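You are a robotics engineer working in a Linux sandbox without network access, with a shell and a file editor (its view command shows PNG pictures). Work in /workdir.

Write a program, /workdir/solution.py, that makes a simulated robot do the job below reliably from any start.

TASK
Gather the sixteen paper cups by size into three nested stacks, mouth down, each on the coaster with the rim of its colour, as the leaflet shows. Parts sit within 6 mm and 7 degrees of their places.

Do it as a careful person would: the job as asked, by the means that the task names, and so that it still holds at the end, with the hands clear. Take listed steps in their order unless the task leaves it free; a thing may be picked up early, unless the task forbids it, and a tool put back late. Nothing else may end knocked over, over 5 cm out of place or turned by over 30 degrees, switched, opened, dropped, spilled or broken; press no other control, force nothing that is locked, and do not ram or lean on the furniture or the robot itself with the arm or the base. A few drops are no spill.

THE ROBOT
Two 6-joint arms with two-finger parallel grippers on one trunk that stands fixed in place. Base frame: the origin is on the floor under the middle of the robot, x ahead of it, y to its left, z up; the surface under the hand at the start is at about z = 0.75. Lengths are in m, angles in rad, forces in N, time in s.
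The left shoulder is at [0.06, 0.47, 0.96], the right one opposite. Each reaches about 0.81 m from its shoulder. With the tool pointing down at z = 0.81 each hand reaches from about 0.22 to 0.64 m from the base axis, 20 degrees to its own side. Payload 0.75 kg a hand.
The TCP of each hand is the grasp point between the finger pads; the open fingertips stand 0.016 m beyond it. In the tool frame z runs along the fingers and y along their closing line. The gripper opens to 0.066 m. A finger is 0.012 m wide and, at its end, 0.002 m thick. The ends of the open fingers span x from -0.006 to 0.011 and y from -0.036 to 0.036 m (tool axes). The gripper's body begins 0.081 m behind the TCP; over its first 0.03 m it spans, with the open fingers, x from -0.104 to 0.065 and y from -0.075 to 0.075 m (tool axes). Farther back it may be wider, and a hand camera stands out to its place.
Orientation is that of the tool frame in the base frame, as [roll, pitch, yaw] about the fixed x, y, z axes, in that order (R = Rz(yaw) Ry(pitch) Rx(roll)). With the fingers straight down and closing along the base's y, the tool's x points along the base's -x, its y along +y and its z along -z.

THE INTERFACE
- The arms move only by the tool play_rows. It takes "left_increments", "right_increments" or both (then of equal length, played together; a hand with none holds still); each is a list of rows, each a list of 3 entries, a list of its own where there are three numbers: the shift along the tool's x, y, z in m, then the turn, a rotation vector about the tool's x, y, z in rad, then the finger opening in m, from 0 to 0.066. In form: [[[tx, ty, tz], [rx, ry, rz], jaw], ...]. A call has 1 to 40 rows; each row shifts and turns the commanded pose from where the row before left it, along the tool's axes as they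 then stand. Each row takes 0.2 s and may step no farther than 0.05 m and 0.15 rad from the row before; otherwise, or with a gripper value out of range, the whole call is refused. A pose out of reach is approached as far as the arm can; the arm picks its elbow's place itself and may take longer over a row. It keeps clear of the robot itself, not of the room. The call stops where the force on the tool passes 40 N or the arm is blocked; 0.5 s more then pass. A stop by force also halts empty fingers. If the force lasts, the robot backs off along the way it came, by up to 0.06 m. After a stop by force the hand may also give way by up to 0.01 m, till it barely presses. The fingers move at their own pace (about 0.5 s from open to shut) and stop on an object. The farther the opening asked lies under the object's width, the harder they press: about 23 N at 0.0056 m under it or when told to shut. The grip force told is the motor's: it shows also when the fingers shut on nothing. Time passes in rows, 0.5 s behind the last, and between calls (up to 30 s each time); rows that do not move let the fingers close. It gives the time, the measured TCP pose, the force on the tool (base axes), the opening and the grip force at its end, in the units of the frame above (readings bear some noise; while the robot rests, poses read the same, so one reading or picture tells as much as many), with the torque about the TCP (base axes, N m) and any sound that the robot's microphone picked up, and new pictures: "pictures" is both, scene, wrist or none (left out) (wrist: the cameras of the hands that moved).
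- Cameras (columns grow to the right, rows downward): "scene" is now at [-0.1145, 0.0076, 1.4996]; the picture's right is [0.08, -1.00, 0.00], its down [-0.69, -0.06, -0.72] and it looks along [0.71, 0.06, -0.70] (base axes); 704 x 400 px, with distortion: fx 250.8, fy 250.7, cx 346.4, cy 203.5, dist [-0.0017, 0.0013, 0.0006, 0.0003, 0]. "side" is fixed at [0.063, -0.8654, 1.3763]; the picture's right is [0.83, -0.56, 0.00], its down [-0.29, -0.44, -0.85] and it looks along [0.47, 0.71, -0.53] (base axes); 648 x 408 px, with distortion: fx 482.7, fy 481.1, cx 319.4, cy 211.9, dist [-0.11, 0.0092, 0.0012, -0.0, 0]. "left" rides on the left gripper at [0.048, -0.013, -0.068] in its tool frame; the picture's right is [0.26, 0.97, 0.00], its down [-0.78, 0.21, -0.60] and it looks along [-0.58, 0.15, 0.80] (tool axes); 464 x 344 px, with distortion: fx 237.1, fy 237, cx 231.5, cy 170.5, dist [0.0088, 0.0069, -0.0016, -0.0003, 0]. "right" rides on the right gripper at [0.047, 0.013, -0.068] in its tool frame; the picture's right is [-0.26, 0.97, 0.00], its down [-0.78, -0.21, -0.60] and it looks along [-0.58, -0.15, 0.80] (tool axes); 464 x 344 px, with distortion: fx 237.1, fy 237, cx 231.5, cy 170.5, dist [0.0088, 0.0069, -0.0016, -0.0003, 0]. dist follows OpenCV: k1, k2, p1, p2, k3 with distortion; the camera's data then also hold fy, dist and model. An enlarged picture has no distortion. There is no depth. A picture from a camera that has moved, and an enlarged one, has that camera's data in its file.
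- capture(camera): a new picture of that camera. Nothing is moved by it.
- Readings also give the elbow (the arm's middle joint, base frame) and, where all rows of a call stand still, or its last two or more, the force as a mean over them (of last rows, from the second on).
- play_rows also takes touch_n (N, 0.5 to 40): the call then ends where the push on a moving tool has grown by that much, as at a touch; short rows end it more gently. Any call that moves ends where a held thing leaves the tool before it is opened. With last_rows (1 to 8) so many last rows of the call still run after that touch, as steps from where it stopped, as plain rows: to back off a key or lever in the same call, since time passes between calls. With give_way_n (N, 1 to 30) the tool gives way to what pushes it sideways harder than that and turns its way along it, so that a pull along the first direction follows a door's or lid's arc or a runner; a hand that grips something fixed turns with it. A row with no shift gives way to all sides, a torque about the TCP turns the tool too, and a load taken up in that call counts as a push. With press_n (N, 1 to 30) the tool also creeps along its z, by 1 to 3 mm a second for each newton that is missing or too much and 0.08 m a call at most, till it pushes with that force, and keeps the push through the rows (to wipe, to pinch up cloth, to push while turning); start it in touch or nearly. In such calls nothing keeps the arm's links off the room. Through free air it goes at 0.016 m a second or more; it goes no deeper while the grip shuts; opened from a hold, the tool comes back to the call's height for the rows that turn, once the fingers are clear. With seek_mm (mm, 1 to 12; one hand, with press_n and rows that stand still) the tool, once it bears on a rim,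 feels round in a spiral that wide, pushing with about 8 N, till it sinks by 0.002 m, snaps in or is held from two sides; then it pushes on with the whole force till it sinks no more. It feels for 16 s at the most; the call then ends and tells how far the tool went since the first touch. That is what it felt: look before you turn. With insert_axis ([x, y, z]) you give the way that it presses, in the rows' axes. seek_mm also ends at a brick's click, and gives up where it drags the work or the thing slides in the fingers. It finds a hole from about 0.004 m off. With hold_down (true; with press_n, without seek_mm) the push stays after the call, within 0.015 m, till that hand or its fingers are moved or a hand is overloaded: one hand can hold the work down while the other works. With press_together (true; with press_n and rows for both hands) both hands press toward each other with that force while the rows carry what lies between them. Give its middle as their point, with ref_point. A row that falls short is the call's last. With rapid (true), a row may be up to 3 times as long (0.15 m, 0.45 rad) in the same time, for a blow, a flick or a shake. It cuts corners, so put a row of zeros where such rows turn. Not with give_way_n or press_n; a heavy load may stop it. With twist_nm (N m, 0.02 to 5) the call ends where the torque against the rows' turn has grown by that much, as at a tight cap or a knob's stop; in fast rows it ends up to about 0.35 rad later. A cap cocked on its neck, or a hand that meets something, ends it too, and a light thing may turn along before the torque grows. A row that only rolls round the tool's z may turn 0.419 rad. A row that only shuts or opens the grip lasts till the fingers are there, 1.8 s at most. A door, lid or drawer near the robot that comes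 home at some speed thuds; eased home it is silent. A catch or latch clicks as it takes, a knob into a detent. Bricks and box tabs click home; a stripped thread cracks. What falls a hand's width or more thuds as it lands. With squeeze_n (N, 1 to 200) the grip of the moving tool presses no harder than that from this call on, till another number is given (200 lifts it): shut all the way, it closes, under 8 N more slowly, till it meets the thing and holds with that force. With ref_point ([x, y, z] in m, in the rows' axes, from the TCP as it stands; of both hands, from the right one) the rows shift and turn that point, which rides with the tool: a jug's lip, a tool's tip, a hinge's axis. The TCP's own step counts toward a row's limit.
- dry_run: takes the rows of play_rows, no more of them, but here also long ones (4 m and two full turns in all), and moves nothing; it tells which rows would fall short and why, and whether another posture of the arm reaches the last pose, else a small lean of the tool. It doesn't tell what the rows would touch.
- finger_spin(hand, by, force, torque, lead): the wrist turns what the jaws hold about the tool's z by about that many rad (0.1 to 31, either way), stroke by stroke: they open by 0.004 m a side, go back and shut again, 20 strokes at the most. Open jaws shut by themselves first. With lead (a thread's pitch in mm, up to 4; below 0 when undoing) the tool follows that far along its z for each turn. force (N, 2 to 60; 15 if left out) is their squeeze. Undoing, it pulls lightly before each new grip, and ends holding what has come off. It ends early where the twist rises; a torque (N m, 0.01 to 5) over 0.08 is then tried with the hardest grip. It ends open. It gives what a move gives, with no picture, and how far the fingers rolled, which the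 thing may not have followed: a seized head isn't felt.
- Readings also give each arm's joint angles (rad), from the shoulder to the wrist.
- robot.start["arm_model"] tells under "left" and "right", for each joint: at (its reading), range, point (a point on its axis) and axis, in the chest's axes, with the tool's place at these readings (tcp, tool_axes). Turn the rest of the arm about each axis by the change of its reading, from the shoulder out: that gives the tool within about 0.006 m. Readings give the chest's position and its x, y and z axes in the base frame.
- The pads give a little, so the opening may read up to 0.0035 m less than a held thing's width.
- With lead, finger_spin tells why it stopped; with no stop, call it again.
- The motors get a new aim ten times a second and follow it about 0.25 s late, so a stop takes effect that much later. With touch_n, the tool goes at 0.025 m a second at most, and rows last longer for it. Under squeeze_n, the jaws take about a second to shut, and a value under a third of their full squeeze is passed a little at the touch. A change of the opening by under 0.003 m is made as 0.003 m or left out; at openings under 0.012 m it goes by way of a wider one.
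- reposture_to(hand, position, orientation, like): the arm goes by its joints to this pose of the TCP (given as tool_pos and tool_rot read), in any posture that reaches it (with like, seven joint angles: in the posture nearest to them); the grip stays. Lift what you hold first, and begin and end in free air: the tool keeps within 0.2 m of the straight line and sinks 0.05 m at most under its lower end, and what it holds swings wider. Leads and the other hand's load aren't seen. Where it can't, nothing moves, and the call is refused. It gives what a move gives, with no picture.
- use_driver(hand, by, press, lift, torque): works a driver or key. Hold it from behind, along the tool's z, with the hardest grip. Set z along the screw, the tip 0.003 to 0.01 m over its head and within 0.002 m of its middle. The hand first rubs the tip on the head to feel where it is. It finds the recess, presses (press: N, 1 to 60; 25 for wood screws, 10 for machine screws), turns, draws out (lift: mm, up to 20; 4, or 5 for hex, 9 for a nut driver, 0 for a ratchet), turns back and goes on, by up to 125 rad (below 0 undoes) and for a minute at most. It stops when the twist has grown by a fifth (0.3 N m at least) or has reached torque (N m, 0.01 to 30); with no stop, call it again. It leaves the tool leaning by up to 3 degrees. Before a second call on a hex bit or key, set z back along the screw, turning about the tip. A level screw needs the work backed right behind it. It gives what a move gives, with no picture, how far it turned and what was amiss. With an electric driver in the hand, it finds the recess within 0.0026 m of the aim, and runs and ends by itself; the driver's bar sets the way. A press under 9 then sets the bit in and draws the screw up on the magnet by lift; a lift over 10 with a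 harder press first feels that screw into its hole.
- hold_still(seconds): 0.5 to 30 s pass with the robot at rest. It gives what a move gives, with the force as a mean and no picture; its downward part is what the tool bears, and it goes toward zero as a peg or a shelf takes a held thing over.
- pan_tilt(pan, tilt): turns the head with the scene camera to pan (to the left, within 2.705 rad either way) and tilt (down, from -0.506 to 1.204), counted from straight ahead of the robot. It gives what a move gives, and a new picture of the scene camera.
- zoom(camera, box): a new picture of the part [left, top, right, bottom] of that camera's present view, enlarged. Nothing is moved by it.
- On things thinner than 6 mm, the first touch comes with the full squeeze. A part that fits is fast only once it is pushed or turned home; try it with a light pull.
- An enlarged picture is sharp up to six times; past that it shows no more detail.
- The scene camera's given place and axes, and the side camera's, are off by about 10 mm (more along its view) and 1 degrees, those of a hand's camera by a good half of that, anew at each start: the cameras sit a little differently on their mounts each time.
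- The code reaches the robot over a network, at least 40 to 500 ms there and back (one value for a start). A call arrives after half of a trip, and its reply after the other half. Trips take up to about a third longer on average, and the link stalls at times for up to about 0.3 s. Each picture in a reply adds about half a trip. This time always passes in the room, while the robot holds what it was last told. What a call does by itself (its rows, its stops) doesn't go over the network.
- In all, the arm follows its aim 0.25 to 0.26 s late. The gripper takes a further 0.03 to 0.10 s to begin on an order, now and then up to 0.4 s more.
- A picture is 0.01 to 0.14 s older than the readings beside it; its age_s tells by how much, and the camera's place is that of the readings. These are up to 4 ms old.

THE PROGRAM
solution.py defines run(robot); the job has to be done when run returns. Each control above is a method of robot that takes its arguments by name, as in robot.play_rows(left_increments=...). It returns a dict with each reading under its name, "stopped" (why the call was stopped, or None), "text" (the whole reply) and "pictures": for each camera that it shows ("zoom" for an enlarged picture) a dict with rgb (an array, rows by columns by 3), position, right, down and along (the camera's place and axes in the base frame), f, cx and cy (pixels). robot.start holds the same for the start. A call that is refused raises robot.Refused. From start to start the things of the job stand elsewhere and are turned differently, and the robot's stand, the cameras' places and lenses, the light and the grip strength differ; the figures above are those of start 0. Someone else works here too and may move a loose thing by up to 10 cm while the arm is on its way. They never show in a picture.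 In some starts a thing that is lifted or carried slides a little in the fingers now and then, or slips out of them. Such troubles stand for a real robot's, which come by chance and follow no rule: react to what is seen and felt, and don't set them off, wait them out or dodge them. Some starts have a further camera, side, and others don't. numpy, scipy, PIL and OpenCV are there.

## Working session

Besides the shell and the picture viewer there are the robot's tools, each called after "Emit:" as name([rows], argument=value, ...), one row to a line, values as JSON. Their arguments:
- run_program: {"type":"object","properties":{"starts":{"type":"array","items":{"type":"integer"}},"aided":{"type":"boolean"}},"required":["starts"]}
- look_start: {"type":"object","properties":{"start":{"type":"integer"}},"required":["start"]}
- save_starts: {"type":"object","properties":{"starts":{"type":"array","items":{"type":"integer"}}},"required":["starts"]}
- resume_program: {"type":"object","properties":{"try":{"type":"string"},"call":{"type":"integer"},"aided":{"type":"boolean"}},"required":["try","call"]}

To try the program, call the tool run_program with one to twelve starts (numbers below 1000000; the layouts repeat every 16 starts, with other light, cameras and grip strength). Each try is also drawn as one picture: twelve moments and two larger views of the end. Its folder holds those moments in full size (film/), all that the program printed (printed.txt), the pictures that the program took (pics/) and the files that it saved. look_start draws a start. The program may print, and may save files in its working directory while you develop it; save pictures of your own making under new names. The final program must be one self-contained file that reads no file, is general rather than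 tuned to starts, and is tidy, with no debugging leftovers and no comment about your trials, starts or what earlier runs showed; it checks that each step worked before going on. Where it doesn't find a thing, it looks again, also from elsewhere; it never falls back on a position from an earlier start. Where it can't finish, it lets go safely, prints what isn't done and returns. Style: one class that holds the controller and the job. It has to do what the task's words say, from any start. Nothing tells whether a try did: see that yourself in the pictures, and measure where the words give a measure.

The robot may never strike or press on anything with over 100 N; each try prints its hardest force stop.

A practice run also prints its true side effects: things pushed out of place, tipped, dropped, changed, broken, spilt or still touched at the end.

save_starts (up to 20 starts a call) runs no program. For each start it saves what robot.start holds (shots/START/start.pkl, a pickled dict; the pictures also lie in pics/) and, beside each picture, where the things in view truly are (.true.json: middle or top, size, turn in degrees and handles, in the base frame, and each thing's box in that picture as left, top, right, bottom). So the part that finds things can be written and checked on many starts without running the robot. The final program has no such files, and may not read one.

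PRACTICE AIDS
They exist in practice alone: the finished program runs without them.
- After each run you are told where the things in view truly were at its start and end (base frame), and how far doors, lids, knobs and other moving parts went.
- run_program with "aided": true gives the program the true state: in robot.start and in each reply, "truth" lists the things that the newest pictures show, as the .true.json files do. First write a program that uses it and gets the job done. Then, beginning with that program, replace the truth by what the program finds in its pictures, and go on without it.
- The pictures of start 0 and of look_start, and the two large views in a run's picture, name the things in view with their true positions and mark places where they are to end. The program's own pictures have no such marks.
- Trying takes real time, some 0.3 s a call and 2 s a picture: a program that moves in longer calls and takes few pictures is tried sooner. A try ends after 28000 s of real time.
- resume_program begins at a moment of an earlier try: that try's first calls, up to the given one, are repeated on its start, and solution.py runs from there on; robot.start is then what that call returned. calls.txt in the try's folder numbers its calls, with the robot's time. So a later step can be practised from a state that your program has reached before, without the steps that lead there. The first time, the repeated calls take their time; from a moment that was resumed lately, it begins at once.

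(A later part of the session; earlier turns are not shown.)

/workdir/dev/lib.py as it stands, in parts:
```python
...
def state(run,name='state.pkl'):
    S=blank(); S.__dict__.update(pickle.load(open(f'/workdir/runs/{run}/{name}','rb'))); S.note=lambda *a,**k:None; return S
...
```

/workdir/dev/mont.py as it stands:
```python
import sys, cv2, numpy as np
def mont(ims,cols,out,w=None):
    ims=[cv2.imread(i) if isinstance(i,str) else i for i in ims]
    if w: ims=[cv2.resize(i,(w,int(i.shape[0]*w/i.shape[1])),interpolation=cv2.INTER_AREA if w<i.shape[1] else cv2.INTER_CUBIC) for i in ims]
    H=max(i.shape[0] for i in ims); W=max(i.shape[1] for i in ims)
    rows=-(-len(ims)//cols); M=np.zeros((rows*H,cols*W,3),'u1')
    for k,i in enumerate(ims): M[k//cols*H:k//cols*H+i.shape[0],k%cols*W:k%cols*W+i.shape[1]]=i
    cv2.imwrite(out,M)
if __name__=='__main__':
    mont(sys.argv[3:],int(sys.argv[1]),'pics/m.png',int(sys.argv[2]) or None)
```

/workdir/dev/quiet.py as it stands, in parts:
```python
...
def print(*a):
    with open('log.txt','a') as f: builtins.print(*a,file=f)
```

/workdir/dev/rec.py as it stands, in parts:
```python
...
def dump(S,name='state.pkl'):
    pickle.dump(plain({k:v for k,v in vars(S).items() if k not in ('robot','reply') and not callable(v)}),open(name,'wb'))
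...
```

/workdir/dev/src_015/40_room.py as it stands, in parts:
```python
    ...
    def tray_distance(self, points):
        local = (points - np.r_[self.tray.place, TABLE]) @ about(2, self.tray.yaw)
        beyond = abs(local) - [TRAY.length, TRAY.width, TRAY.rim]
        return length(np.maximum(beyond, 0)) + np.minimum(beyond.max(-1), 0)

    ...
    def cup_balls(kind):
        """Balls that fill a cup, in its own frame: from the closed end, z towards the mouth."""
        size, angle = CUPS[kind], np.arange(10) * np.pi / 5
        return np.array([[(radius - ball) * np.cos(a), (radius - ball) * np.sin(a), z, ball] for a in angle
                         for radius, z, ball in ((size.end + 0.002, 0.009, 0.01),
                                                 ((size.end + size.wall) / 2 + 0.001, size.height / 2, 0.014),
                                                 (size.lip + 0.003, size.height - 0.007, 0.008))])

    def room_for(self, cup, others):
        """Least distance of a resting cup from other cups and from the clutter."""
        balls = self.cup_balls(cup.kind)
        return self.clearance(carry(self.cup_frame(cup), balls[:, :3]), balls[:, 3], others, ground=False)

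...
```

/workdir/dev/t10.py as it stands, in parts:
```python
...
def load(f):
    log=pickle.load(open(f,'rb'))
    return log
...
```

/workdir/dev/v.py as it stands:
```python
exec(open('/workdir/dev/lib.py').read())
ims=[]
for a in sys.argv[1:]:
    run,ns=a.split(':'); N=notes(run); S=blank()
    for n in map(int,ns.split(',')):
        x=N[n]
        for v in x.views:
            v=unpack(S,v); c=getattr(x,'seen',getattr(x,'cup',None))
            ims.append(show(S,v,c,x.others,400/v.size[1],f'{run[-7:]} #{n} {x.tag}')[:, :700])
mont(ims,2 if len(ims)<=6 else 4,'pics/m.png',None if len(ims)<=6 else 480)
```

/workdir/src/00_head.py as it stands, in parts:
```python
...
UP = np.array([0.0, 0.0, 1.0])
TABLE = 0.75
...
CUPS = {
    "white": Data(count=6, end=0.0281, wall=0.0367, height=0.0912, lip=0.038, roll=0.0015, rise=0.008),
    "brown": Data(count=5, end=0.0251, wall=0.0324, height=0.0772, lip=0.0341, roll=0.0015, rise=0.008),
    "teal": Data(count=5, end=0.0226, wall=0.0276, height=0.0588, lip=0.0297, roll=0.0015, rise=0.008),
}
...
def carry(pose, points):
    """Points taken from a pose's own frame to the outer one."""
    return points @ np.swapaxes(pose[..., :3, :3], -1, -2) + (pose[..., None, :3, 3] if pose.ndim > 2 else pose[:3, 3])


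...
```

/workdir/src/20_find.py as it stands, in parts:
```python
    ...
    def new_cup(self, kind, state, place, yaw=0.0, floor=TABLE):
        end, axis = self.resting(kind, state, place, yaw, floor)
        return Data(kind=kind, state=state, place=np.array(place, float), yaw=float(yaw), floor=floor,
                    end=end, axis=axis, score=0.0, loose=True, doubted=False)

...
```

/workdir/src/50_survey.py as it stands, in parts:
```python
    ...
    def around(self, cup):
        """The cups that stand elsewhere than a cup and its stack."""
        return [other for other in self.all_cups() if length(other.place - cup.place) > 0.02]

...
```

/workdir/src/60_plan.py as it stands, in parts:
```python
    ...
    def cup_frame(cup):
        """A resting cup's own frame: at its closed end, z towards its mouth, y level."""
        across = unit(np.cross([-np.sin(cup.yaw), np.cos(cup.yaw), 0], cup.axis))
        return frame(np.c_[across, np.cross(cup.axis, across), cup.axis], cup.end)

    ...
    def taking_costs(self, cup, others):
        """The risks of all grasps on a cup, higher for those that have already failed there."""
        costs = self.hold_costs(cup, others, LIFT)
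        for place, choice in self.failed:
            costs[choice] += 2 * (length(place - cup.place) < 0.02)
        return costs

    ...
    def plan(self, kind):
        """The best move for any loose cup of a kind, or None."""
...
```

```bash
cd /workdir && for s in 31 33 39; do echo "=== $s"; grep -v "^   #.*\(held\|sight\|stack d\)" runs/016_start$s/log.txt | grep -v "down.*-> seat" | grep -v "injected slip" | cut -c1-170 | tail -42; done
```

```text
=== 31
  > search_tray
prepared {'white': 0, 'brown': 0, 'teal': 0} [10, 9]
the white cup is not where it was
   #2 t=158 find info=missing [1, 0, 0] found white down [ 0.5783 -0.395 ] 0 s=0.75
!! DROP white at [ 0.584 -0.391  1.113] axis [-0.02 -0.   -1.  ] t=195 width 0.0
   #6 t=202 find info=missing [1, 0, 0] found white down [ 0.594  -0.3921] 0 s=0.75
!! DROP white at [0.335 0.196 0.914] axis [-0.01 -0.   -1.  ] t=435 width 0.0
   #31 t=444 find info=missing [1, 0, 0] found white down [0.3322 0.2001] 0 s=0.90
!! DROP white at [ 0.477 -0.013  0.913] axis [-0. -0. -1.] t=575 width 0.0518
white side [ 0.34 -0.14] right lean 105/14 cost 3.73 -> side [ 0.6  -0.34] 300
   #52 t=654 find info=missing [1, 0, 0] found white side [ 0.6033 -0.3396] 300 s=0.66
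white side [ 0.6  -0.34] right lean 75/14 cost 1.07 -> seat
brown down [0.63 0.21] left lean -30/14 cost 2.48 -> down [0.33 0.09] 0
brown side [ 0.62 -0.19] right lean -120/14 cost 4.07 -> side [ 0.56 -0.35] 300
brown side [ 0.56 -0.35] right lean 60/14 cost 0.98 -> seat
brown up [ 0.5  -0.46] right lean -135/14 cost 4.12 -> side [ 0.46 -0.39] 240
brown side [ 0.46 -0.39] right lean -60/14 cost 0.98 -> seat
!! DROP teal at [ 0.476 -0.209  0.869] axis [-0.01 -0.   -1.  ] t=1427 width 0.0
   #132 t=1436 find info=missing [0, 0, 1] found 
  > search
  < search {'white': 0, 'brown': 0, 'teal': 1}
teal down [0.44 0.24] left lean 0/14 cost 2.09 -> down [0.34 0.09] 0
   #139 t=1620 find info=missing [0, 0, 1] found 
teal side [0.61 0.11] left lean -120/7 cost 7.22 -> side [0.34 0.09] 90
!! DROP teal at [0.34  0.062 0.817] axis [-0.    0.99  0.16] t=1747 width 0.0
   #151 t=1756 find info=missing [0, 0, 1] found teal side [0.3381 0.0889] 89 s=0.89
teal side [0.34 0.09] right lean 60/14 cost 0.98 -> seat
!! DROP teal at [ 0.479 -0.21   1.007] axis [-0.  0. -1.] t=1791 width 0.0006
   #155 t=1799 find info=missing [0, 0, 1] found teal side [0.5571 0.0233] 55 s=0.72
  > unblock teal
  > unblock teal
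Not done: the teal stack has 4 of 5 cups.
   #156 t=1799 end
=== 33
  < destination False side [ 0.34 -0.17]
   #66 t=856 find info=missing [1, 1, 0] found brown side [ 0.343  -0.1734] 180 s=0.95
something has moved at [ 0.48 -0.01]
  > inspect white
   #72 t=910 find info=missing [1, 0, 0] found white side [0.4185 0.0211] 152 s=0.66
  > destination
  < destination True down [ 0.4869 -0.1143]
   #77 t=950 find info=missing [1, 0, 0] found white side [0.4183 0.0212] 152 s=0.67
   #85 t=1016 find info=missing [1, 0, 0] found white side [0.4183 0.0214] 152 s=0.64
brown side [ 0.34 -0.17] right lean 60/14 cost 1.88 -> seat
   #93 t=1083 find info=missing [1, 0, 0] found white side [0.4185 0.0214] 152 s=0.68
brown down [0.58 0.22] left lean -15/14 cost 2.33 -> down [0.32 0.09] 0
   #100 t=1153 find info=missing [1, 0, 0] found white side [0.4186 0.0214] 152 s=0.67
   #108 t=1220 find info=missing [1, 0, 0] found white side [0.4179 0.0214] 152 s=0.67
brown up [ 0.49 -0.47] right lean -135/14 cost 4.12 -> side [ 0.57 -0.37] 270
   #115 t=1288 find info=missing [1, 0, 0] found white side [0.4185 0.0214] 152 s=0.67
brown side [ 0.57 -0.37] right lean -75/14 cost 1.12 -> seat
   #123 t=1344 find info=missing [1, 0, 0] found white side [0.418  0.0214] 152 s=0.68
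   #124 t=1344 find info=missing [1, 0, 0] found white side [0.4181 0.0215] 152 s=0.66
   #132 t=1400 find info=missing [1, 0, 0] found white side [0.4182 0.0214] 152 s=0.66
!! DROP teal at [ 0.484 -0.211  0.857] axis [-0. -0. -1.] t=1451 width 0.0
  > inspect teal
   #141 t=1478 find info=missing [1, 0, 1] found teal up [ 0.5606 -0.3565] 0 s=0.85 white side [0.418  0.0214] 152 s=0.65
   #149 t=1546 find info=missing [1, 0, 0] found white side [0.4181 0.0213] 152 s=0.66
teal down [0.46 0.23] left lean 0/14 cost 2.44 -> down [0.32 0.09] 0
   #156 t=1626 find info=missing [1, 0, 0] found white side [0.418  0.0214] 152 s=0.68
   #164 t=1688 find info=missing [1, 0, 0] found white side [0.418  0.0214] 152 s=0.66
teal up [ 0.56 -0.36] right lean 135/14 cost 4.08 -> side [ 0.37 -0.3 ] 300
   #171 t=1772 find info=missing [1, 0, 1] found teal side [ 0.3651 -0.3041] 298 s=0.80 white side [0.4187 0.0214] 152 s=0.66
teal side [ 0.37 -0.3 ] right lean -60/14 cost 0.99 -> seat
   #179 t=1830 find info=missing [1, 0, 0] found white side [0.418  0.0214] 152 s=0.66
teal side [0.64 0.1 ] left lean 75/7 cost 7.36 -> side [ 0.34 -0.09] 300
   #186 t=1914 find info=missing [1, 0, 0] found white side [0.4182 0.0214] 152 s=0.64
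teal side [ 0.34 -0.09] right lean -75/14 cost 1.42 -> seat
the right arm was stopped: stopped in row 29 (right hand): the held thing left the tool; the commanded pose is now the measured one
   #190 t=1950 find info=missing [1, 0, 1] found teal side [ 0.6524 -0.2692] 341 s=0.77 white side [0.4181 0.0213] 152 s=0.65
teal side [ 0.65 -0.27] right lean 60/14 cost 3.02 -> seat
   #198 t=2030 find info=missing [1, 0, 0] found white side [0.4182 0.0215] 152 s=0.63
   #199 t=2030 find info=missing [1, 0, 0] found white side [0.4179 0.0213] 152 s=0.66
white side [0.42 0.02] left lean -105/14 cost 3.78 -> side [0.37 0.09] 60
white side [0.37 0.09] right lean 75/14 cost 0.99 -> seat
   #213 t=2184 end
=== 39
   #7 t=221 find info=missing [1, 0, 0] found white down [ 0.4982 -0.0561] 0 s=0.59
white side [ 0.35 -0.16] right lean 75/14 cost 2.34 -> seat
brown down [0.62 0.2 ] left lean -15/14 cost 2.36 -> down [0.37 0.09] 0
the brown cup is not where it was
   #71 t=834 find info=missing [0, 1, 0] found brown down [0.3195 0.0831] 0 s=0.95
brown side [ 0.63 -0.24] right lean -120/14 cost 4.12 -> side [ 0.41 -0.4 ] 240
Traceback (most recent call last):
  File "solution.py", line 1895, in run
    try: S.work()
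         ~~~~~~^^
  File "solution.py", line 1795, in work
    self.build(kind)
    ~~~~~~~~~~^^^^^^
  File "solution.py", line 1778, in build
    if self.attempt(self.step, kind, straightened) is False:
       ~~~~~~~~~~~~^^^^^^^^^^^^^^^^^^^^^^^^^^^^^^^
  File "solution.py", line 1725, in attempt
    return action(*arguments)
  File "solution.py", line 1766, in step
    self.pick(move)
    ~~~~~~~~~^^^^^^
  File "solution.py", line 1635, in pick
    self.watch_held(arm)
    ~~~~~~~~~~~~~~~^^^^^
  File "solution.py", line 1643, in watch_held
    agreement = self.measure_held(arm, *views)
  File "solution.py", line 1368, in measure_held
    seen = self.settle(views, start, others, (8, 6, 4, 3, 2), prior, 0.0015)
  File "solution.py", line 540, in settle
    edges = [(view, self.visible(view, thing, others)) for view in views]
                    ~~~~~~~~~~~~^^^^^^^^^^^^^^^^^^^^^
  File "solution.py", line 399, in visible
    seen = self.in_sight(view, edge.points, [other for other in others if other is not thing])
  File "solution.py", line 328, in in_sight
    seen &= self.sample(view.covered, pixels) < 0.5
            ~~~~~~~~~~~^^^^^^^^^^^^^^^^^^^^^^
  File "solution.py", line 244, in sample
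    values = cv2.remap(image, grid, None, cv2.INTER_LINEAR)
cv2.error: OpenCV(4.12.0) /io/opencv/modules/imgproc/src/imgwarp.cpp:1703: error: (-215:Assertion failed) !_map1.empty() in function 'remap'


   #81 t=946 end
```

```bash
cd /workdir && grep -A8 "brown side \[ 0.63" runs/016_start39/log.txt | head -4 | cut -c1-200; echo; grep -A22 "t=1427 width" runs/016_start31/log.txt | cut -c1-190; echo; grep -n -B3 -A14 "DROP white" runs/016_start33/log.txt | grep -v " held " | cut -c1-190 | tail -32; python dev/v.py 016_start31:132,155 016_start33:66,72 016_start39:80
```

```text
brown side [ 0.63 -0.24] right lean -120/14 cost 4.12 -> side [ 0.41 -0.4 ] 240
   #79 t=930 sight d=[-0.6 -1.4 -1.6] dyaw=0.1 fits=[0.98, 0.68, 0.98, 0.99, 0.9]
   #80 t=934 sight d=[-0.3  0.3 -0.5] dyaw=-0.0 fits=[0.87, 0.65, 0.69, 0.32, 0.68]
Traceback (most recent call last):

!! DROP teal at [ 0.476 -0.209  0.869] axis [-0.01 -0.   -1.  ] t=1427 width 0.0
the right arm was stopped: injected slip
   #132 t=1436 find info=missing [0, 0, 1] found 
  > search
  < search {'white': 0, 'brown': 0, 'teal': 1}
teal down [0.44 0.24] left lean 0/14 cost 2.09 -> down [0.34 0.09] 0
   #133 t=1569 sight d=[ 0.   0.3 -0.3] dyaw=0.0 fits=[0.82, 1.0, 0.82, 0.9, 0.94]
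   #134 t=1573 sight d=[ 0.4 -0.2  0.8] dyaw=0.0 fits=[0.83, 1.0, 0.83, 0.85, 0.67]
   #135 t=1581 held sq=0.95 d=[0.9 0.5 0.1] turn=[0.2 0.1 0. ] slid=1.1 agreement=0.92 info=[-0.1 -1.4  0.6]
   #136 t=1586 held sq=0.95 d=[ 0.1 -0.1  2. ] turn=[-0.1 -0.  -0. ] slid=2.0 agreement=0.81 info=[-0.6 -1.   0.3]
   #137 t=1589 held sq=0.95 d=[-0.1  0.   0.3] turn=[-0.   0.1 -0. ] slid=0.3 agreement=0.83 info=[-0.8 -0.6  0. ]
   #138 t=1606 held sq=0.95 d=[-0. -0. -0.] turn=[-0.  0. -0.] slid=0.0 agreement=0.87 info=[-0.7 -0.8 -0. ]
   #139 t=1620 find info=missing [0, 0, 1] found 
teal down [0.34 0.09] right lean -15/14 cost 0.33 -> seat
   #140 t=1629 sight d=[-0.1  1.7  0.8] dyaw=0.0 fits=[0.87, 1.0, 0.87, 0.34, 0.54]
   #141 t=1638 sight d=[-0.1  0.2 -0.4] dyaw=0.0 fits=[0.86, 1.0, 0.86, 0.87, 0.44]
   #142 t=1648 held sq=0.96 d=[-0.5  0.5 -0.4] turn=[-0.1  0.2  0. ] slid=0.8 agreement=0.78 info=[ 0.1 -0.7 -0.1]
   #143 t=1655 held sq=0.97 d=[ 0.8 -0.7  2.4] turn=[-0.2  0.2  0. ] slid=2.6 agreement=0.74 info=[-0.1  0.1 -0.2]
   #144 t=1659 held sq=0.97 d=[-0.2  0.3  1.8] turn=[ 0.1  0.4 -0. ] slid=1.7 agreement=0.83 info=[-0.3 -0.5 -0.2]
   #145 t=1672 held sq=0.97 d=[-0.2 -0.2  0.4] turn=[-0.  0.  0.] slid=0.4 agreement=0.79 info=[ 0.1 -0.3 -0.2]
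   #146 t=1689 stack d=[0.1 0.4 8.1] dyaw=0.0 agreement=0.92 info=floor 0.0321 axis [-0.0016  0.0001 -1.    ] off [-0.   0.4]
teal side [0.61 0.11] left lean -120/7 cost 7.22 -> side [0.34 0.09] 90
   #147 t=1714 sight d=[1.1 2.2 0.3] dyaw=1.1 fits=[0.75, 0.85, 0.75, 0.92, 0.77]

38-   #28 t=400 sight d=[-0.1  0.5 -1.8] dyaw=0.6 fits=[0.88, 0.58, 0.88, 0.72, 1.0]
39-   #29 t=404 sight d=[-0.9  0.2 -0.3] dyaw=-0.0 fits=[0.89, 0.56, 0.89, 0.61, 0.92]
41:!! DROP white at [0.438 0.04  1.021] axis [-0.43  0.   -0.9 ] t=426 width 0.0
42-the left arm was stopped: injected slip
43-   #31 t=434 find info=missing [1, 0, 0] found 
44-  > search
45-  < search {'white': 1, 'brown': 0, 'teal': 0}
46-white down [ 0.61 -0.04] right lean -30/14 cost 1.38 -> seat
47-   #32 t=561 sight d=[0.7 0.3 0.9] dyaw=0.0 fits=[0.82, 0.86, 0.82, 0.67, 0.45]
48-   #33 t=570 sight d=[ 0.7 -0.5 -0.9] dyaw=0.0 fits=[0.71, 0.84, 0.71, 0.46, 0.33]
53-   #38 t=616 stack d=[-0.4  0.7 -0.2] dyaw=0.0 agreement=0.86 info=floor 0.0318 axis [-0.0005  0.0005 -1.    ] off [0.  1.3]
54-   #39 t=616 find info=missing [1, 0, 0] found 
55-white side [ 0.34 -0.14] right lean 105/14 cost 3.74 -> side [ 0.34 -0.17] 150
```

View /workdir/pics/m.png

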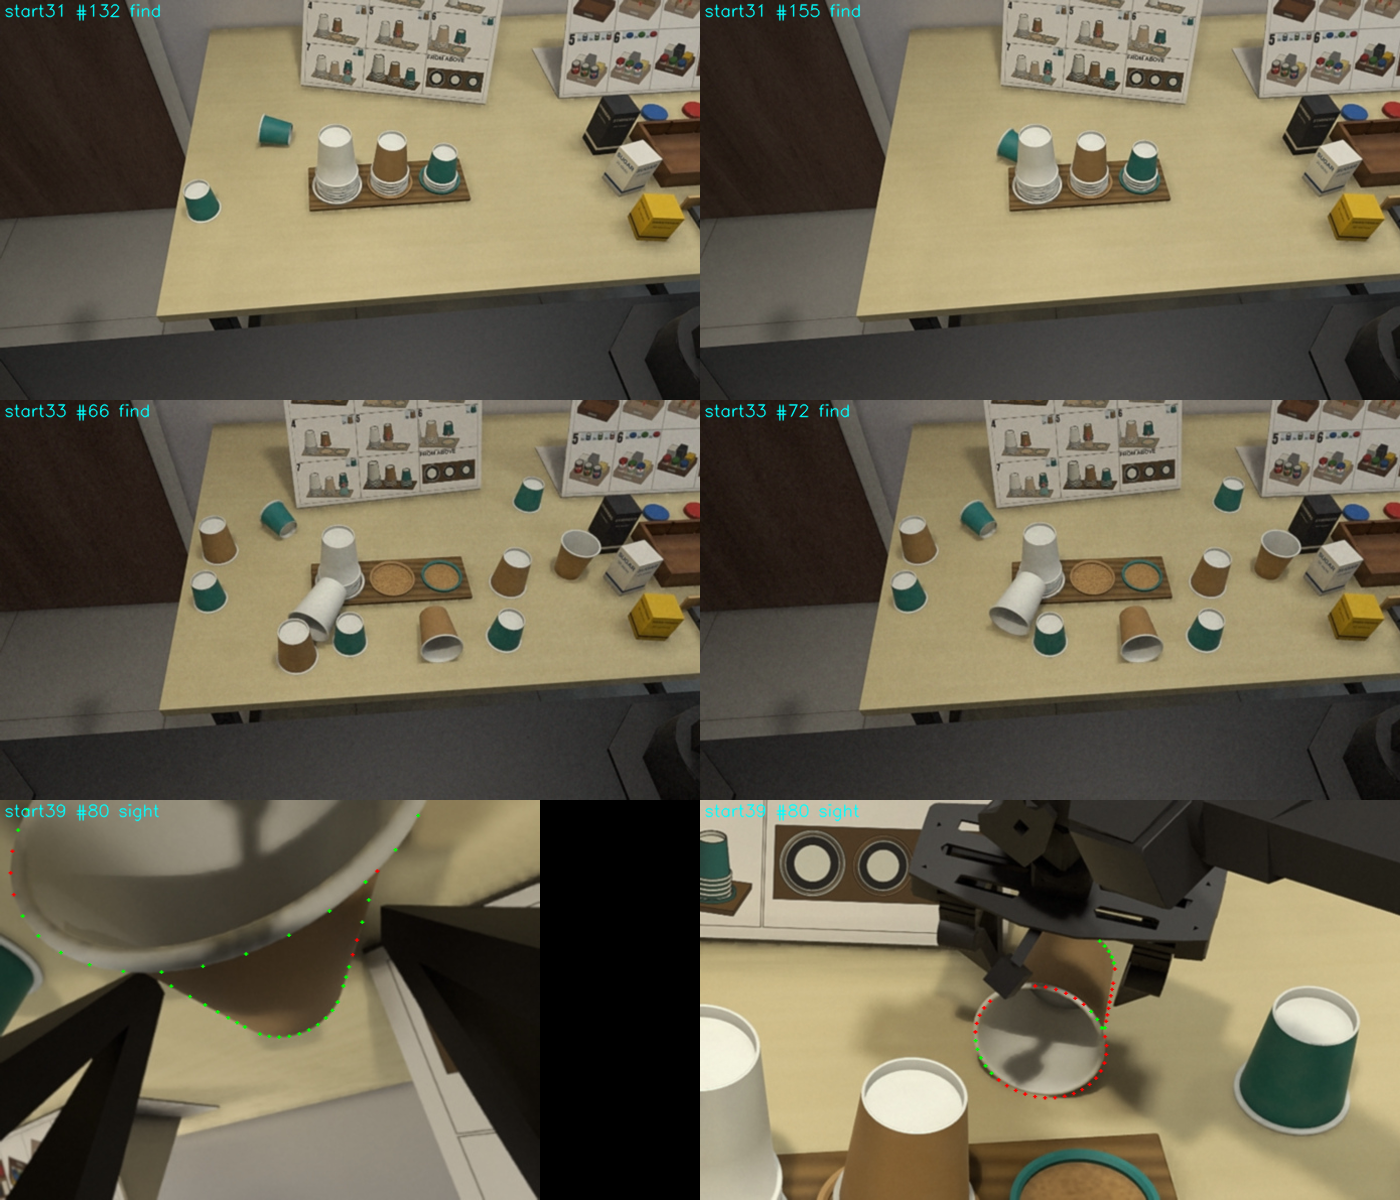

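```bash
cd /workdir && for f in runs/01[2-5]_start*/printed.txt runs/016_start*/log.txt; do grep -v "^   #.*\(held\|sight\|stack d\)" $f | grep -B1 -A1 "not where" | cut -c1-130 | sed "s|^|${f:5:11} |" ; done | grep -v -- "^.* --$" | grep -v "not where" | head -70
```

```text
014_start0/ brown side [ 0.66 -0.21] right lean -135/14 cost 4.66 -> side [ 0.54 -0.4 ] 300
014_start0/ brown side [ 0.66 -0.21] right lean -135/7 cost 5.16 -> side [ 0.54 -0.4 ] 300
014_start0/ brown side [ 0.66 -0.21] right lean -120/7 cost 5.54 -> side [ 0.54 -0.4 ] 270
014_start3/ brown side [ 0.61 -0.09] right lean -135/14 cost 5.20 -> side [ 0.47 -0.31] 270
014_start3/ brown side [ 0.61 -0.09] right lean -135/7 cost 5.36 -> side [ 0.47 -0.31] 270
014_start3/ brown side [ 0.61 -0.09] right lean -120/7 cost 5.60 -> side [ 0.47 -0.3 ] 270
014_start6/ brown side [ 0.63 -0.03] right lean -135/7 cost 7.01 -> side [ 0.41 -0.2 ] 300
014_start6/ brown side [ 0.63 -0.03] right lean 135/7 cost 8.35 -> side [ 0.41 -0.2 ] 300
014_start9/ teal down [ 0.66 -0.47] right lean 0/14 cost 0.29 -> seat
014_start9/ teal down [ 0.35 -0.03] right lean 0/14 cost 0.29 -> seat
015_start18 brown down [0.59 0.18] left lean -15/14 cost 2.37 -> down [0.37 0.09] 0
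015_start18    #64 t=734 find info=missing [0, 1, 0] found brown down [0.5415 0.1088] 0 s=0.93
015_start23 white down [ 0.61 -0.05] right lean -45/14 cost 1.06 -> seat
015_start23    #30 t=520 find info=missing [1, 0, 0] found white down [ 0.6388 -0.1238] 0 s=0.63
016_start31 white down [ 0.59 -0.34] right lean -15/14 cost 0.29 -> seat
016_start31    #2 t=158 find info=missing [1, 0, 0] found white down [ 0.5783 -0.395 ] 0 s=0.75
016_start32 brown side [ 0.65 -0.18] right lean -135/14 cost 4.69 -> side [ 0.47 -0.4 ] 240
016_start32    #93 t=1190 find info=missing [0, 1, 0] found brown side [ 0.652  -0.1962] 170 s=0.85
016_start33 white down [ 0.64 -0.32] right lean -15/14 cost 0.28 -> seat
016_start33    #2 t=154 find info=missing [1, 0, 0] found white down [ 0.5694 -0.3793] 0 s=0.78
016_start37 white down [ 0.6  -0.35] right lean -15/14 cost 0.44 -> seat
016_start37    #13 t=243 find info=missing [1, 0, 0] found white down [ 0.6121 -0.2905] 0 s=0.74
016_start38 brown up [ 0.55 -0.29] right lean -135/14 cost 4.29 -> side [ 0.53 -0.2 ] 300
016_start38    #78 t=1002 find info=missing [0, 1, 0] found brown up [ 0.5531 -0.2972] 0 s=0.93
016_start39 brown down [0.37 0.09] right lean -30/14 cost 0.56 -> seat
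016_start39    #71 t=834 find info=missing [0, 1, 0] found brown down [0.3195 0.0831] 0 s=0.95
```

```bash
cd /workdir && for s in 28 29 30 32 34 35 36 37 38; do echo "=== $s"; grep -v "^   #.*\(held\|sight\|stack d\)" runs/016_start$s/log.txt | grep -v -- "lean.*->" | grep -v "injected slip\|search_tray\|prepared\|END\| end$" | sed -E 's/ axis .* width/ w/; s/   #[0-9]+ t=[0-9]+ find info=missing/  F/' | cut -c1-110 ; done
```

```text
=== 28
!! DROP brown at [ 0.473 -0.036  0.836] w 0.0533
  > destination
  < destination True down [ 0.4745 -0.0336]
!! DROP brown at [ 0.474 -0.034  0.924] w 0.0
  > inspect brown
!! DROP teal at [0.33  0.001 0.819] w 0.0465
  > destination
  < destination False down [0.33 0.  ]
=== 29
  F [0, 0, 1] found teal side [0.6242 0.2035] 87 s=0.88
  F [0, 0, 1] found teal side [0.6241 0.2035] 87 s=0.88
  F [0, 0, 1] found teal side [0.6241 0.2035] 87 s=0.89
!! DROP white at [0.482 0.097 0.955] w 0.0
  > inspect white
  F [0, 0, 1] found teal side [0.6242 0.2035] 87 s=0.89
!! DROP white at [ 0.575 -0.061  0.986] w 0.0
  F [1, 1, 1] found teal side [0.6242 0.2035] 87 s=0.89 brown down [ 0.459  -0.2183] 0 s=0.87 white side [ 0.5
!! DROP white at [0.481 0.092 0.961] w 0.0
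  F [1, 0, 1] found teal side [0.6242 0.2035] 87 s=0.89
  > search
  < search {'white': 1, 'brown': 0, 'teal': 0}
  F [1, 0, 1] found teal side [0.6241 0.2035] 87 s=0.89
!! DROP white at [0.416 0.042 0.994] w 0.0
  F [2, 0, 1] found teal side [0.6241 0.2035] 87 s=0.89 white side [0.3378 0.0068] 20 s=0.83
  F [1, 0, 1] found teal side [0.6241 0.2035] 87 s=0.88
  F [0, 0, 1] found teal side [0.6241 0.2035] 87 s=0.88
!! DROP white at [ 0.411 -0.106  0.875] w 0.0
  F [1, 0, 1] found teal side [0.6241 0.2035] 87 s=0.89 white side [ 0.4423 -0.1447] 341 s=0.75
something has moved at [ 0.44 -0.14]
  F [1, 0, 1] found teal side [0.6242 0.2036] 87 s=0.88 white side [ 0.4425 -0.1449] 341 s=0.72
something has moved at [ 0.44 -0.14]
  F [1, 0, 1] found teal side [0.6241 0.2035] 87 s=0.89 white side [ 0.429  -0.1411] 341 s=0.66
  F [0, 0, 1] found teal side [0.6242 0.2035] 87 s=0.89
  F [0, 0, 1] found teal side [0.6241 0.2035] 87 s=0.89
!! DROP brown at [ 0.48  -0.168  0.878] w 0.0
  F [0, 1, 1] found brown down [ 0.4633 -0.2111] 0 s=0.95 teal side [0.6241 0.2035] 87 s=0.88
!! DROP brown at [ 0.482 -0.009  0.833] w 0.054
  F [0, 0, 1] found teal side [0.6241 0.2035] 87 s=0.88
  F [0, 0, 1] found teal side [0.6241 0.2035] 87 s=0.89
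!! DROP brown at [0.602 0.321 1.049] w 0.0
  F [0, 1, 1] found brown down [0.6098 0.3194] 0 s=0.95 teal side [0.6242 0.2036] 87 s=0.84
  F [0, 0, 1] found teal side [0.6241 0.2035] 87 s=0.89
  F [0, 0, 1] found teal side [0.6241 0.2035] 87 s=0.89
  F [0, 0, 1] found teal side [0.6241 0.2035] 87 s=0.88
  F [0, 1, 1] found brown side [ 0.3421 -0.0873] 122 s=0.92 teal side [0.6242 0.2035] 87 s=0.87
  F [0, 0, 1] found teal side [0.6241 0.2035] 87 s=0.87
  F [0, 0, 1] found teal side [0.6242 0.2035] 87 s=0.89
  F [0, 0, 1] found teal side [0.6241 0.2035] 87 s=0.88
  F [0, 0, 1] found teal side [0.6241 0.2035] 87 s=0.89
!! DROP teal at [ 0.481 -0.102  0.874] w 0.0
  F [0, 0, 2] found teal side [0.6241 0.2035] 87 s=0.89
  > search
  < search {'white': 0, 'brown': 0, 'teal': 1}
  F [0, 0, 2] found teal side [0.6241 0.2035] 87 s=0.89
!! DROP teal at [ 0.481 -0.104  0.889] w 0.0
  > inspect teal
  F [0, 0, 1] found teal side [0.6241 0.2035] 87 s=0.88
!! DROP teal at [ 0.338 -0.026  0.805] w 0.0429
the left arm was stopped: stopped in row 4 (left hand): the held thing left the tool; the commanded pose is no
  F [0, 0, 1] found teal side [0.3369 0.0044] 90 s=0.86
=== 30
!! DROP white at [ 0.465 -0.019  0.948] w 0.0
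  F [1, 0, 0] found 
  > search
  < search {'white': 1, 'brown': 0, 'teal': 0}
  F [0, 1, 0] found brown side [ 0.3223 -0.1562] 151 s=0.94
!! DROP brown at [0.357 0.092 0.92 ] w 0.0
  F [0, 1, 0] found brown down [0.4119 0.1296] 0 s=0.95
=== 32
!! DROP white at [ 0.264 -0.092  0.907] w 0.0
  F [1, 0, 0] found white side [ 0.3071 -0.1751] 332 s=0.75
!! DROP white at [ 0.365 -0.169  0.827] w 0.0
  F [1, 0, 0] found white side [ 0.3328 -0.1259] 116 s=0.79
!! DROP brown at [ 0.489 -0.113  0.836] w 0.0529
the brown cup is not where it was
  F [0, 1, 0] found brown side [ 0.652  -0.1962] 170 s=0.85
!! DROP brown at [ 0.629 -0.268  0.827] w 0.0
  F [0, 1, 0] found brown side [ 0.6077 -0.2199] 149 s=0.96
  F [0, 1, 0] found brown side [ 0.4735 -0.4013] 241 s=0.89
!! DROP teal at [0.349 0.064 0.807] w 0.0
  F [0, 0, 1] found teal side [0.3515 0.0917] 88 s=0.89
=== 34
!! DROP white at [ 0.478 -0.025  0.885] w 0.001
  F [1, 0, 0] found white down [ 0.4827 -0.0229] 0 s=0.60
!! DROP white at [ 0.48  -0.022  0.986] w 0.0007
  F [1, 1, 1] found brown down [0.3356 0.0921] 0 s=0.94 teal down [ 0.3073 -0.0373] 0 s=0.88 white side [ 0.36
!! DROP white at [ 0.482 -0.026  0.907] w 0.0007
!! DROP white at [ 0.41  -0.18   0.989] w 0.001
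  F [1, 0, 0] found white side [ 0.3564 -0.1707] 153 s=0.79
!! DROP white at [ 0.397 -0.186  0.991] w 0.0
  F [1, 0, 0] found white side [ 0.3589 -0.1692] 154 s=0.78
  > unblock white
!! DROP teal at [ 0.595 -0.398  0.918] w 0.0007
  F [1, 0, 1] found teal down [ 0.5775 -0.3346] 0 s=0.94 white side [ 0.3676 -0.0209] 299 s=0.62
the right arm was stopped: stopped in row 6 (right hand): the held thing left the tool; the commanded pose is 
  > inspect white
!! DROP brown at [ 0.651 -0.24   0.863] w 0.0
  F [0, 1, 0] found brown side [ 0.6139 -0.2045] 168 s=0.90
  F [0, 1, 0] found brown side [ 0.439  -0.4151] 180 s=0.92
!! DROP teal at [ 0.484 -0.22   0.876] w 0.0
  F [0, 0, 1] found 
  > search
  < search {'white': 0, 'brown': 0, 'teal': 1}
!! DROP teal at [0.383 0.024 0.857] w 0.0
  F [0, 0, 1] found teal down [0.415  0.0819] 0 s=0.91
=== 35
!! DROP white at [0.488 0.086 0.911] w 0.0
=== 36
!! DROP teal at [ 0.472 -0.072  0.985] w 0.0
  F [0, 0, 1] found teal side [0.3766 0.0049] -4 s=0.74
!! DROP teal at [ 0.616 -0.329  0.92 ] w 0.0
  F [0, 0, 1] found teal down [ 0.6309 -0.3825] 0 s=0.95
!! DROP teal at [0.321 0.09  0.844] w 0.0
  F [0, 0, 1] found teal down [0.3195 0.0905] 0 s=0.86
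!! DROP teal at [0.397 0.028 0.982] w 0.0
  F [0, 0, 1] found teal down [0.3572 0.0641] 0 s=0.91
=== 37
!! DROP white at [ 0.467 -0.02   0.898] w 0.0
  F [1, 0, 0] found white down [ 0.4819 -0.0281] 0 s=0.69
the white cup is not where it was
  F [1, 0, 0] found white down [ 0.6121 -0.2905] 0 s=0.74
  F [0, 1, 0] found brown side [ 0.3214 -0.1561] 179 s=0.95
!! DROP teal at [ 0.468 -0.216  0.851] w 0.0442
!! DROP teal at [0.423 0.043 0.897] w 0.0
  F [0, 0, 1] found teal side [0.4068 0.0647] 113 s=0.89
=== 38
!! DROP white at [0.5   0.101 0.994] w 0.0
  F [1, 0, 0] found 
  > search
  < search {'white': 1, 'brown': 0, 'teal': 0}
  F [1, 0, 0] found 
!! DROP white at [ 0.599 -0.096  1.022] w 0.0
  F [2, 0, 0] found white down [ 0.574  -0.1403] 0 s=0.90
  F [1, 0, 0] found 
!! DROP white at [0.503 0.145 0.948] w 0.0
  > inspect white
  F [1, 0, 0] found 
  F [1, 0, 0] found 
  F [1, 0, 0] found white down [0.4372 0.0702] 0 s=0.60
  F [1, 0, 0] found white down [0.4372 0.0702] 0 s=0.59
  F [1, 0, 0] found white down [0.4355 0.0706] 0 s=0.59
the brown cup is not where it was
  F [0, 1, 0] found brown up [ 0.5531 -0.2972] 0 s=0.93
!! DROP brown at [ 0.441 -0.24   0.787] w 0.0483
  > destination
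  < destination False side [ 0.44 -0.2 ]
  F [1, 0, 0] found 
  > search
  < search {'white': 1, 'brown': 0, 'teal': 0}
  F [1, 0, 0] found 
  F [1, 0, 0] found 
  F [1, 0, 0] found 
!! DROP teal at [0.326 0.124 0.863] w 0.0
  F [1, 0, 1] found teal down [0.3256 0.1235] 0 s=0.87
  F [1, 0, 0] found 
  F [1, 0, 0] found 
  F [1, 0, 0] found 
!! DROP teal at [0.37  0.069 0.81 ] w 0.0
  F [1, 0, 1] found teal side [0.3515 0.0966] 93 s=0.84
  F [1, 0, 0] found white side [0.4361 0.0935] 326 s=0.59
  > inspect brown
```

```bash
cd /workdir && grep -B4 -A1 "not where" runs/016_start32/log.txt runs/016_start38/log.txt | cut -c14-170; grep -B4 -A1 "has moved" runs/016_start29/log.txt | cut -c1-170; grep -B3 -A3 "has moved" runs/016_start33/log.txt | cut -c1-170; grep -B5 -A6 "row 6 (right" runs/016_start34/log.txt | cut -c1-170
```

```text
t32/log.txt-   #90 t=1154 stack d=[-0.1  0.4  0.7] dyaw=0.0 agreement=1.02 info=floor 0.0327 axis [-0.0031  0.0009 -1.    ] off [-0.4  0.5]
t32/log.txt-brown side [ 0.65 -0.18] right lean -135/14 cost 4.69 -> side [ 0.47 -0.4 ] 240
t32/log.txt-   #91 t=1176 sight d=[-1.1 -1.1 -0.8] dyaw=0.0 fits=[0.78, 0.65, 0.78, 0.69, 0.38]
t32/log.txt-   #92 t=1181 sight d=[ 0.2 -1.6 -0.1] dyaw=-1.3 fits=[0.33, 0.45, 0.23, 0.29, 0.32]
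t32/log.txt:the brown cup is not where it was
t32/log.txt-   #93 t=1190 find info=missing [0, 1, 0] found brown side [ 0.652  -0.1962] 170 s=0.85

t38/log.txt-   #75 t=958 stack d=[-0.3  0.8  1. ] dyaw=0.0 agreement=0.95 info=floor 0.0250 axis [ 0.0036 -0.0031 -1.    ] off [-0.   0.5]
t38/log.txt-   #76 t=958 find info=missing [1, 0, 0] found white down [0.4355 0.0706] 0 s=0.59
t38/log.txt-brown up [ 0.55 -0.29] right lean -135/14 cost 4.29 -> side [ 0.53 -0.2 ] 300
t38/log.txt-   #77 t=995 sight d=[ 3.  -8.8 -0.6] dyaw=0.0 fits=[0.13, 0.79, 0.95, 0.11, 0.35]
t38/log.txt:the brown cup is not where it was
t38/log.txt-   #78 t=1002 find info=missing [0, 1, 0] found brown up [ 0.5531 -0.2972] 0 s=0.93
the right arm was stopped: injected slip
   #64 t=1072 find info=missing [1, 0, 1] found teal side [0.6241 0.2035] 87 s=0.89 white side [ 0.4423 -0.1447] 341 s=0.75
white side [ 0.44 -0.14] right lean 60/7 cost 5.31 -> seat
   #65 t=1093 sight d=[-2.4  2.   1.1] dyaw=-0.4 fits=[0.25, 0.97, 0.25, 0.91, 0.12]
something has moved at [ 0.44 -0.14]
   #66 t=1101 find info=missing [1, 0, 1] found teal side [0.6242 0.2036] 87 s=0.88 white side [ 0.4425 -0.1449] 341 s=0.72
white side [ 0.44 -0.14] right lean 60/7 cost 7.41 -> seat
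   #67 t=1123 sight d=[-3.   1.6  0.1] dyaw=-0.0 fits=[0.22, 0.97, 0.24, 0.9, 0.12]
something has moved at [ 0.44 -0.14]
   #68 t=1131 find info=missing [1, 0, 1] found teal side [0.6241 0.2035] 87 s=0.89 white side [ 0.429  -0.1411] 341 s=0.66
   #68 t=871 sight d=[-0.  -0.3  0.1] dyaw=0.0 fits=[0.94, 1.0, 0.94, 0.8, 0.41]
   #69 t=884 held sq=0.95 d=[-0.4 -0.1  0.7] turn=[-0.  -0.4  0. ] slid=1.3 agreement=0.92 info=[ 0.  -1.1  0.6]
   #70 t=890 held sq=0.95 d=[ 0.1 -0.1 -0.1] turn=[-0.1 -0.   0. ] slid=0.2 agreement=0.86 info=[-0.9 -0.1  0.7]
something has moved at [ 0.48 -0.01]
  > inspect white
   #71 t=910 stack d=[ 5.9 -2.8  0.2] dyaw=0.0 agreement=0.8 info=floor 0.0402 axis [ 0.0021 -0.0007 -1.    ] off [ 1.7 -1.4]
   #72 t=910 find info=missing [1, 0, 0] found white side [0.4185 0.0211] 152 s=0.66
white side [ 0.37 -0.02] right lean -75/14 cost 2.53 -> seat
   #62 t=700 sight d=[ 0.  -0.2 -0.8] dyaw=0.0 fits=[1.0, 0.52, 1.0, 0.0, 0.0]
   #63 t=708 sight d=[0.1 0.6 1.1] dyaw=0.1 fits=[0.99, 0.55, 0.99, 0.0, 0.0]
   #64 t=715 held sq=0.91 d=[ 2.1  0.3 -0.9] turn=[-0.   0.5  0.1] slid=2.9 agreement=0.92 info=[0. 0. 0.]
   #65 t=724 held sq=0.91 d=[ 0.3  0.  -0. ] turn=[-0.  -0.1  0.1] slid=0.3 agreement=1.0 info=[0. 0. 0.]
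the right arm was stopped: stopped in row 6 (right hand): the held thing left the tool; the commanded pose is now the measured one
  > inspect white
   #66 t=746 stack d=[-1.5 -0.1  9.5] dyaw=0.0 agreement=0.89 info=floor 0.0495 axis [-0.0011 -0.0004 -1.    ] off [0.7 1.6]
brown down [ 0.46 -0.36] right lean 0/14 cost 0.29 -> seat
   #67 t=753 sight d=[-1.4  0.6 -0.9] dyaw=0.0 fits=[0.9, 1.0, 0.9, 0.95, 0.94]
   #68 t=758 sight d=[ 0.2 -0.4 -0.3] dyaw=0.0 fits=[0.87, 1.0, 0.86, 0.48, 0.77]
   #69 t=765 held sq=0.95 d=[0.3 0.  0.1] turn=[-0.2 -0.   0. ] slid=0.4 agreement=0.94 info=[ 1.7 -0.2  1.8]
```

```bash
cd /workdir && python dev/v.py 016_start32:91,92 016_start29:65
```

```text
(no output)
```

View /workdir/pics/m.png

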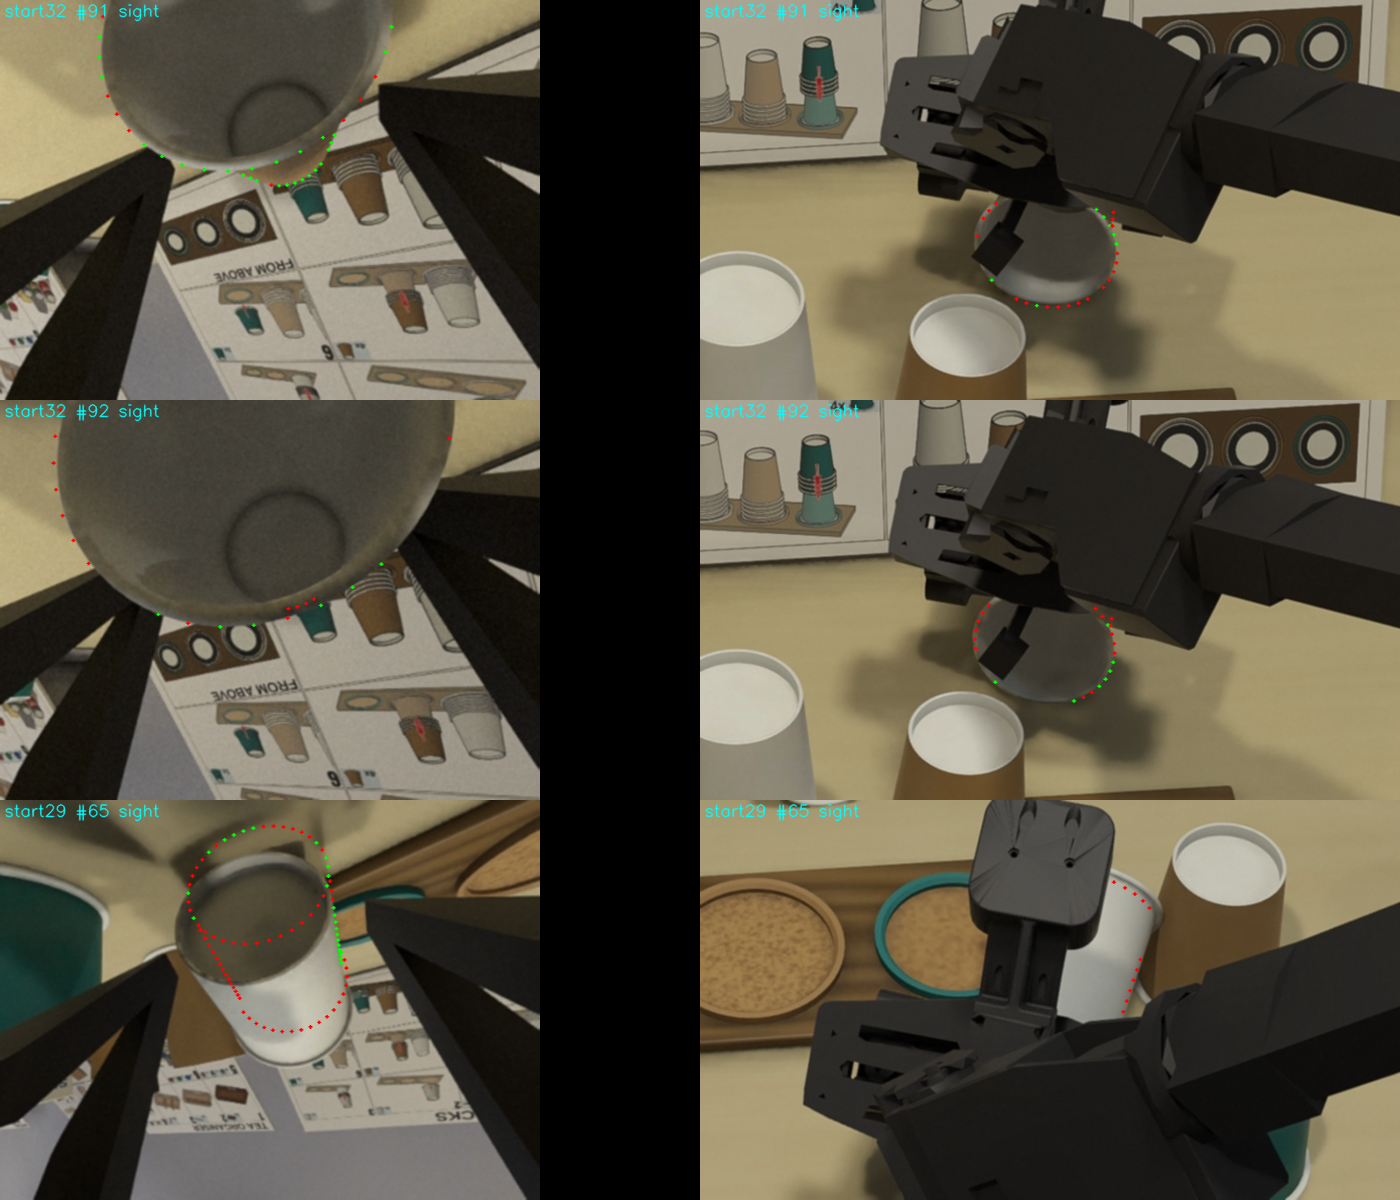

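```bash
cd /workdir && cat > dev/t30.py <<'E'
exec(open('/workdir/dev/lib.py').read())
rng=np.random.default_rng(int(sys.argv[1]))
out=[]
for n in map(int,sys.argv[1:]):
    S=state(f'016_start{n}'); S.failed=[]
    for kind in CUPS:
        for _ in range(15):
            if not any(c.kind==kind for c in S.loose): break
            m=S.plan(kind)
            if m is None: print('STUCK',n,kind); break
            others=S.around(m.cup); k=0
            for _ in range(40):
                a=rng.uniform(0,2*np.pi); p=m.cup.place+rng.uniform(0.04,0.1)*np.array([np.cos(a),np.sin(a)])
                c=S.new_cup(kind,m.cup.state,p,m.cup.yaw+rng.uniform(-0.4,0.4))
                edge=ndimage.map_coordinates(S.clutter.free,((p-S.clutter.corner[:2])/0.01)[:,None],order=1)[0]
                b=S.cup_balls(kind); sh=carry(S.cup_frame(c),b[:,:3])*[1,1,0]+TABLE*UP
                if edge<0.045 or S.room_for(c,others)<0.005 or S.tray_distance(sh).min()<0.01: continue
                now=S.taking_costs(c,others).min()
                alone=S.taking_costs(c,[o for o in others if not o.loose]).min() if not np.isfinite(now) else now
                out.append((n,kind,c.state,*p,c.yaw,now,alone)); k+=1
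                if k==6: break
            S.loose=[c for c in S.loose if c is not m.cup]
            (S.loose if m.target.loose else S.stacks[kind]).append(m.target)
pickle.dump(out,open(f'/tmp/t30_{sys.argv[1]}.pkl','wb'))
E
export OMP_NUM_THREADS=1 OPENBLAS_NUM_THREADS=1; (python dev/t30.py 28 29 30 31 32 33 & python dev/t30.py 34 35 36 37 38 39; wait); python - <<'E'
import pickle,numpy as np
o=pickle.load(open('/tmp/t30_28.pkl','rb'))+pickle.load(open('/tmp/t30_34.pkl','rb'))
for kind in ('white','brown','teal'):
  for st in ('down','up','side'):
    r=[x for x in o if x[1]==kind and x[2]==st]
    if r: print(kind,st,len(r),'no grasp now',sum(not np.isfinite(x[6]) for x in r),'even alone',sum(not np.isfinite(x[7]) for x in r),'cost>4',sum(4<x[6]<99 for x in r))
print(len(o))
for x in o:
    if not np.isfinite(x[7]): print(x[0],x[1],x[2],np.round(x[3:5],2),round(np.degrees(x[5])%360),end=' | ')
E
```

```text
white down 366 no grasp now 2 even alone 2 cost>4 0
white side 114 no grasp now 0 even alone 0 cost>4 4
brown down 258 no grasp now 0 even alone 0 cost>4 0
brown up 72 no grasp now 0 even alone 0 cost>4 0
brown side 216 no grasp now 4 even alone 4 cost>4 3
teal down 360 no grasp now 0 even alone 0 cost>4 1
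teal side 144 no grasp now 14 even alone 14 cost>4 5
1530
30 teal side [0.67 0.1 ] 94 | 30 teal side [0.61 0.03] 91 | 31 teal side [0.67 0.1 ] 71 | 32 teal side [0.64 0.02] 83 | 32 teal side [0.7 0.1] 77 | 32 teal side [0.67 0.04] 73 | 32 teal side [0.67 0.12] 59 | 33 teal side [0.72 0.14] 31 | 34 white down [0.68 0.04] 354 | 34 teal side [0.62 0.05] 74 | 34 teal side [0.64 0.05] 63 | 36 brown side [ 0.62 -0.01] 182 | 37 teal side [0.65 0.1 ] 79 | 37 teal side [0.67 0.15] 54 | 37 teal side [0.65 0.11] 87 | 38 white down [0.7  0.06] 12 | 38 brown side [ 0.72 -0.04] 178 | 38 brown side [0.67 0.04] 184 | 38 brown side [ 0.68 -0.05] 159 | 39 teal side [0.65 0.01] 68 | 
```

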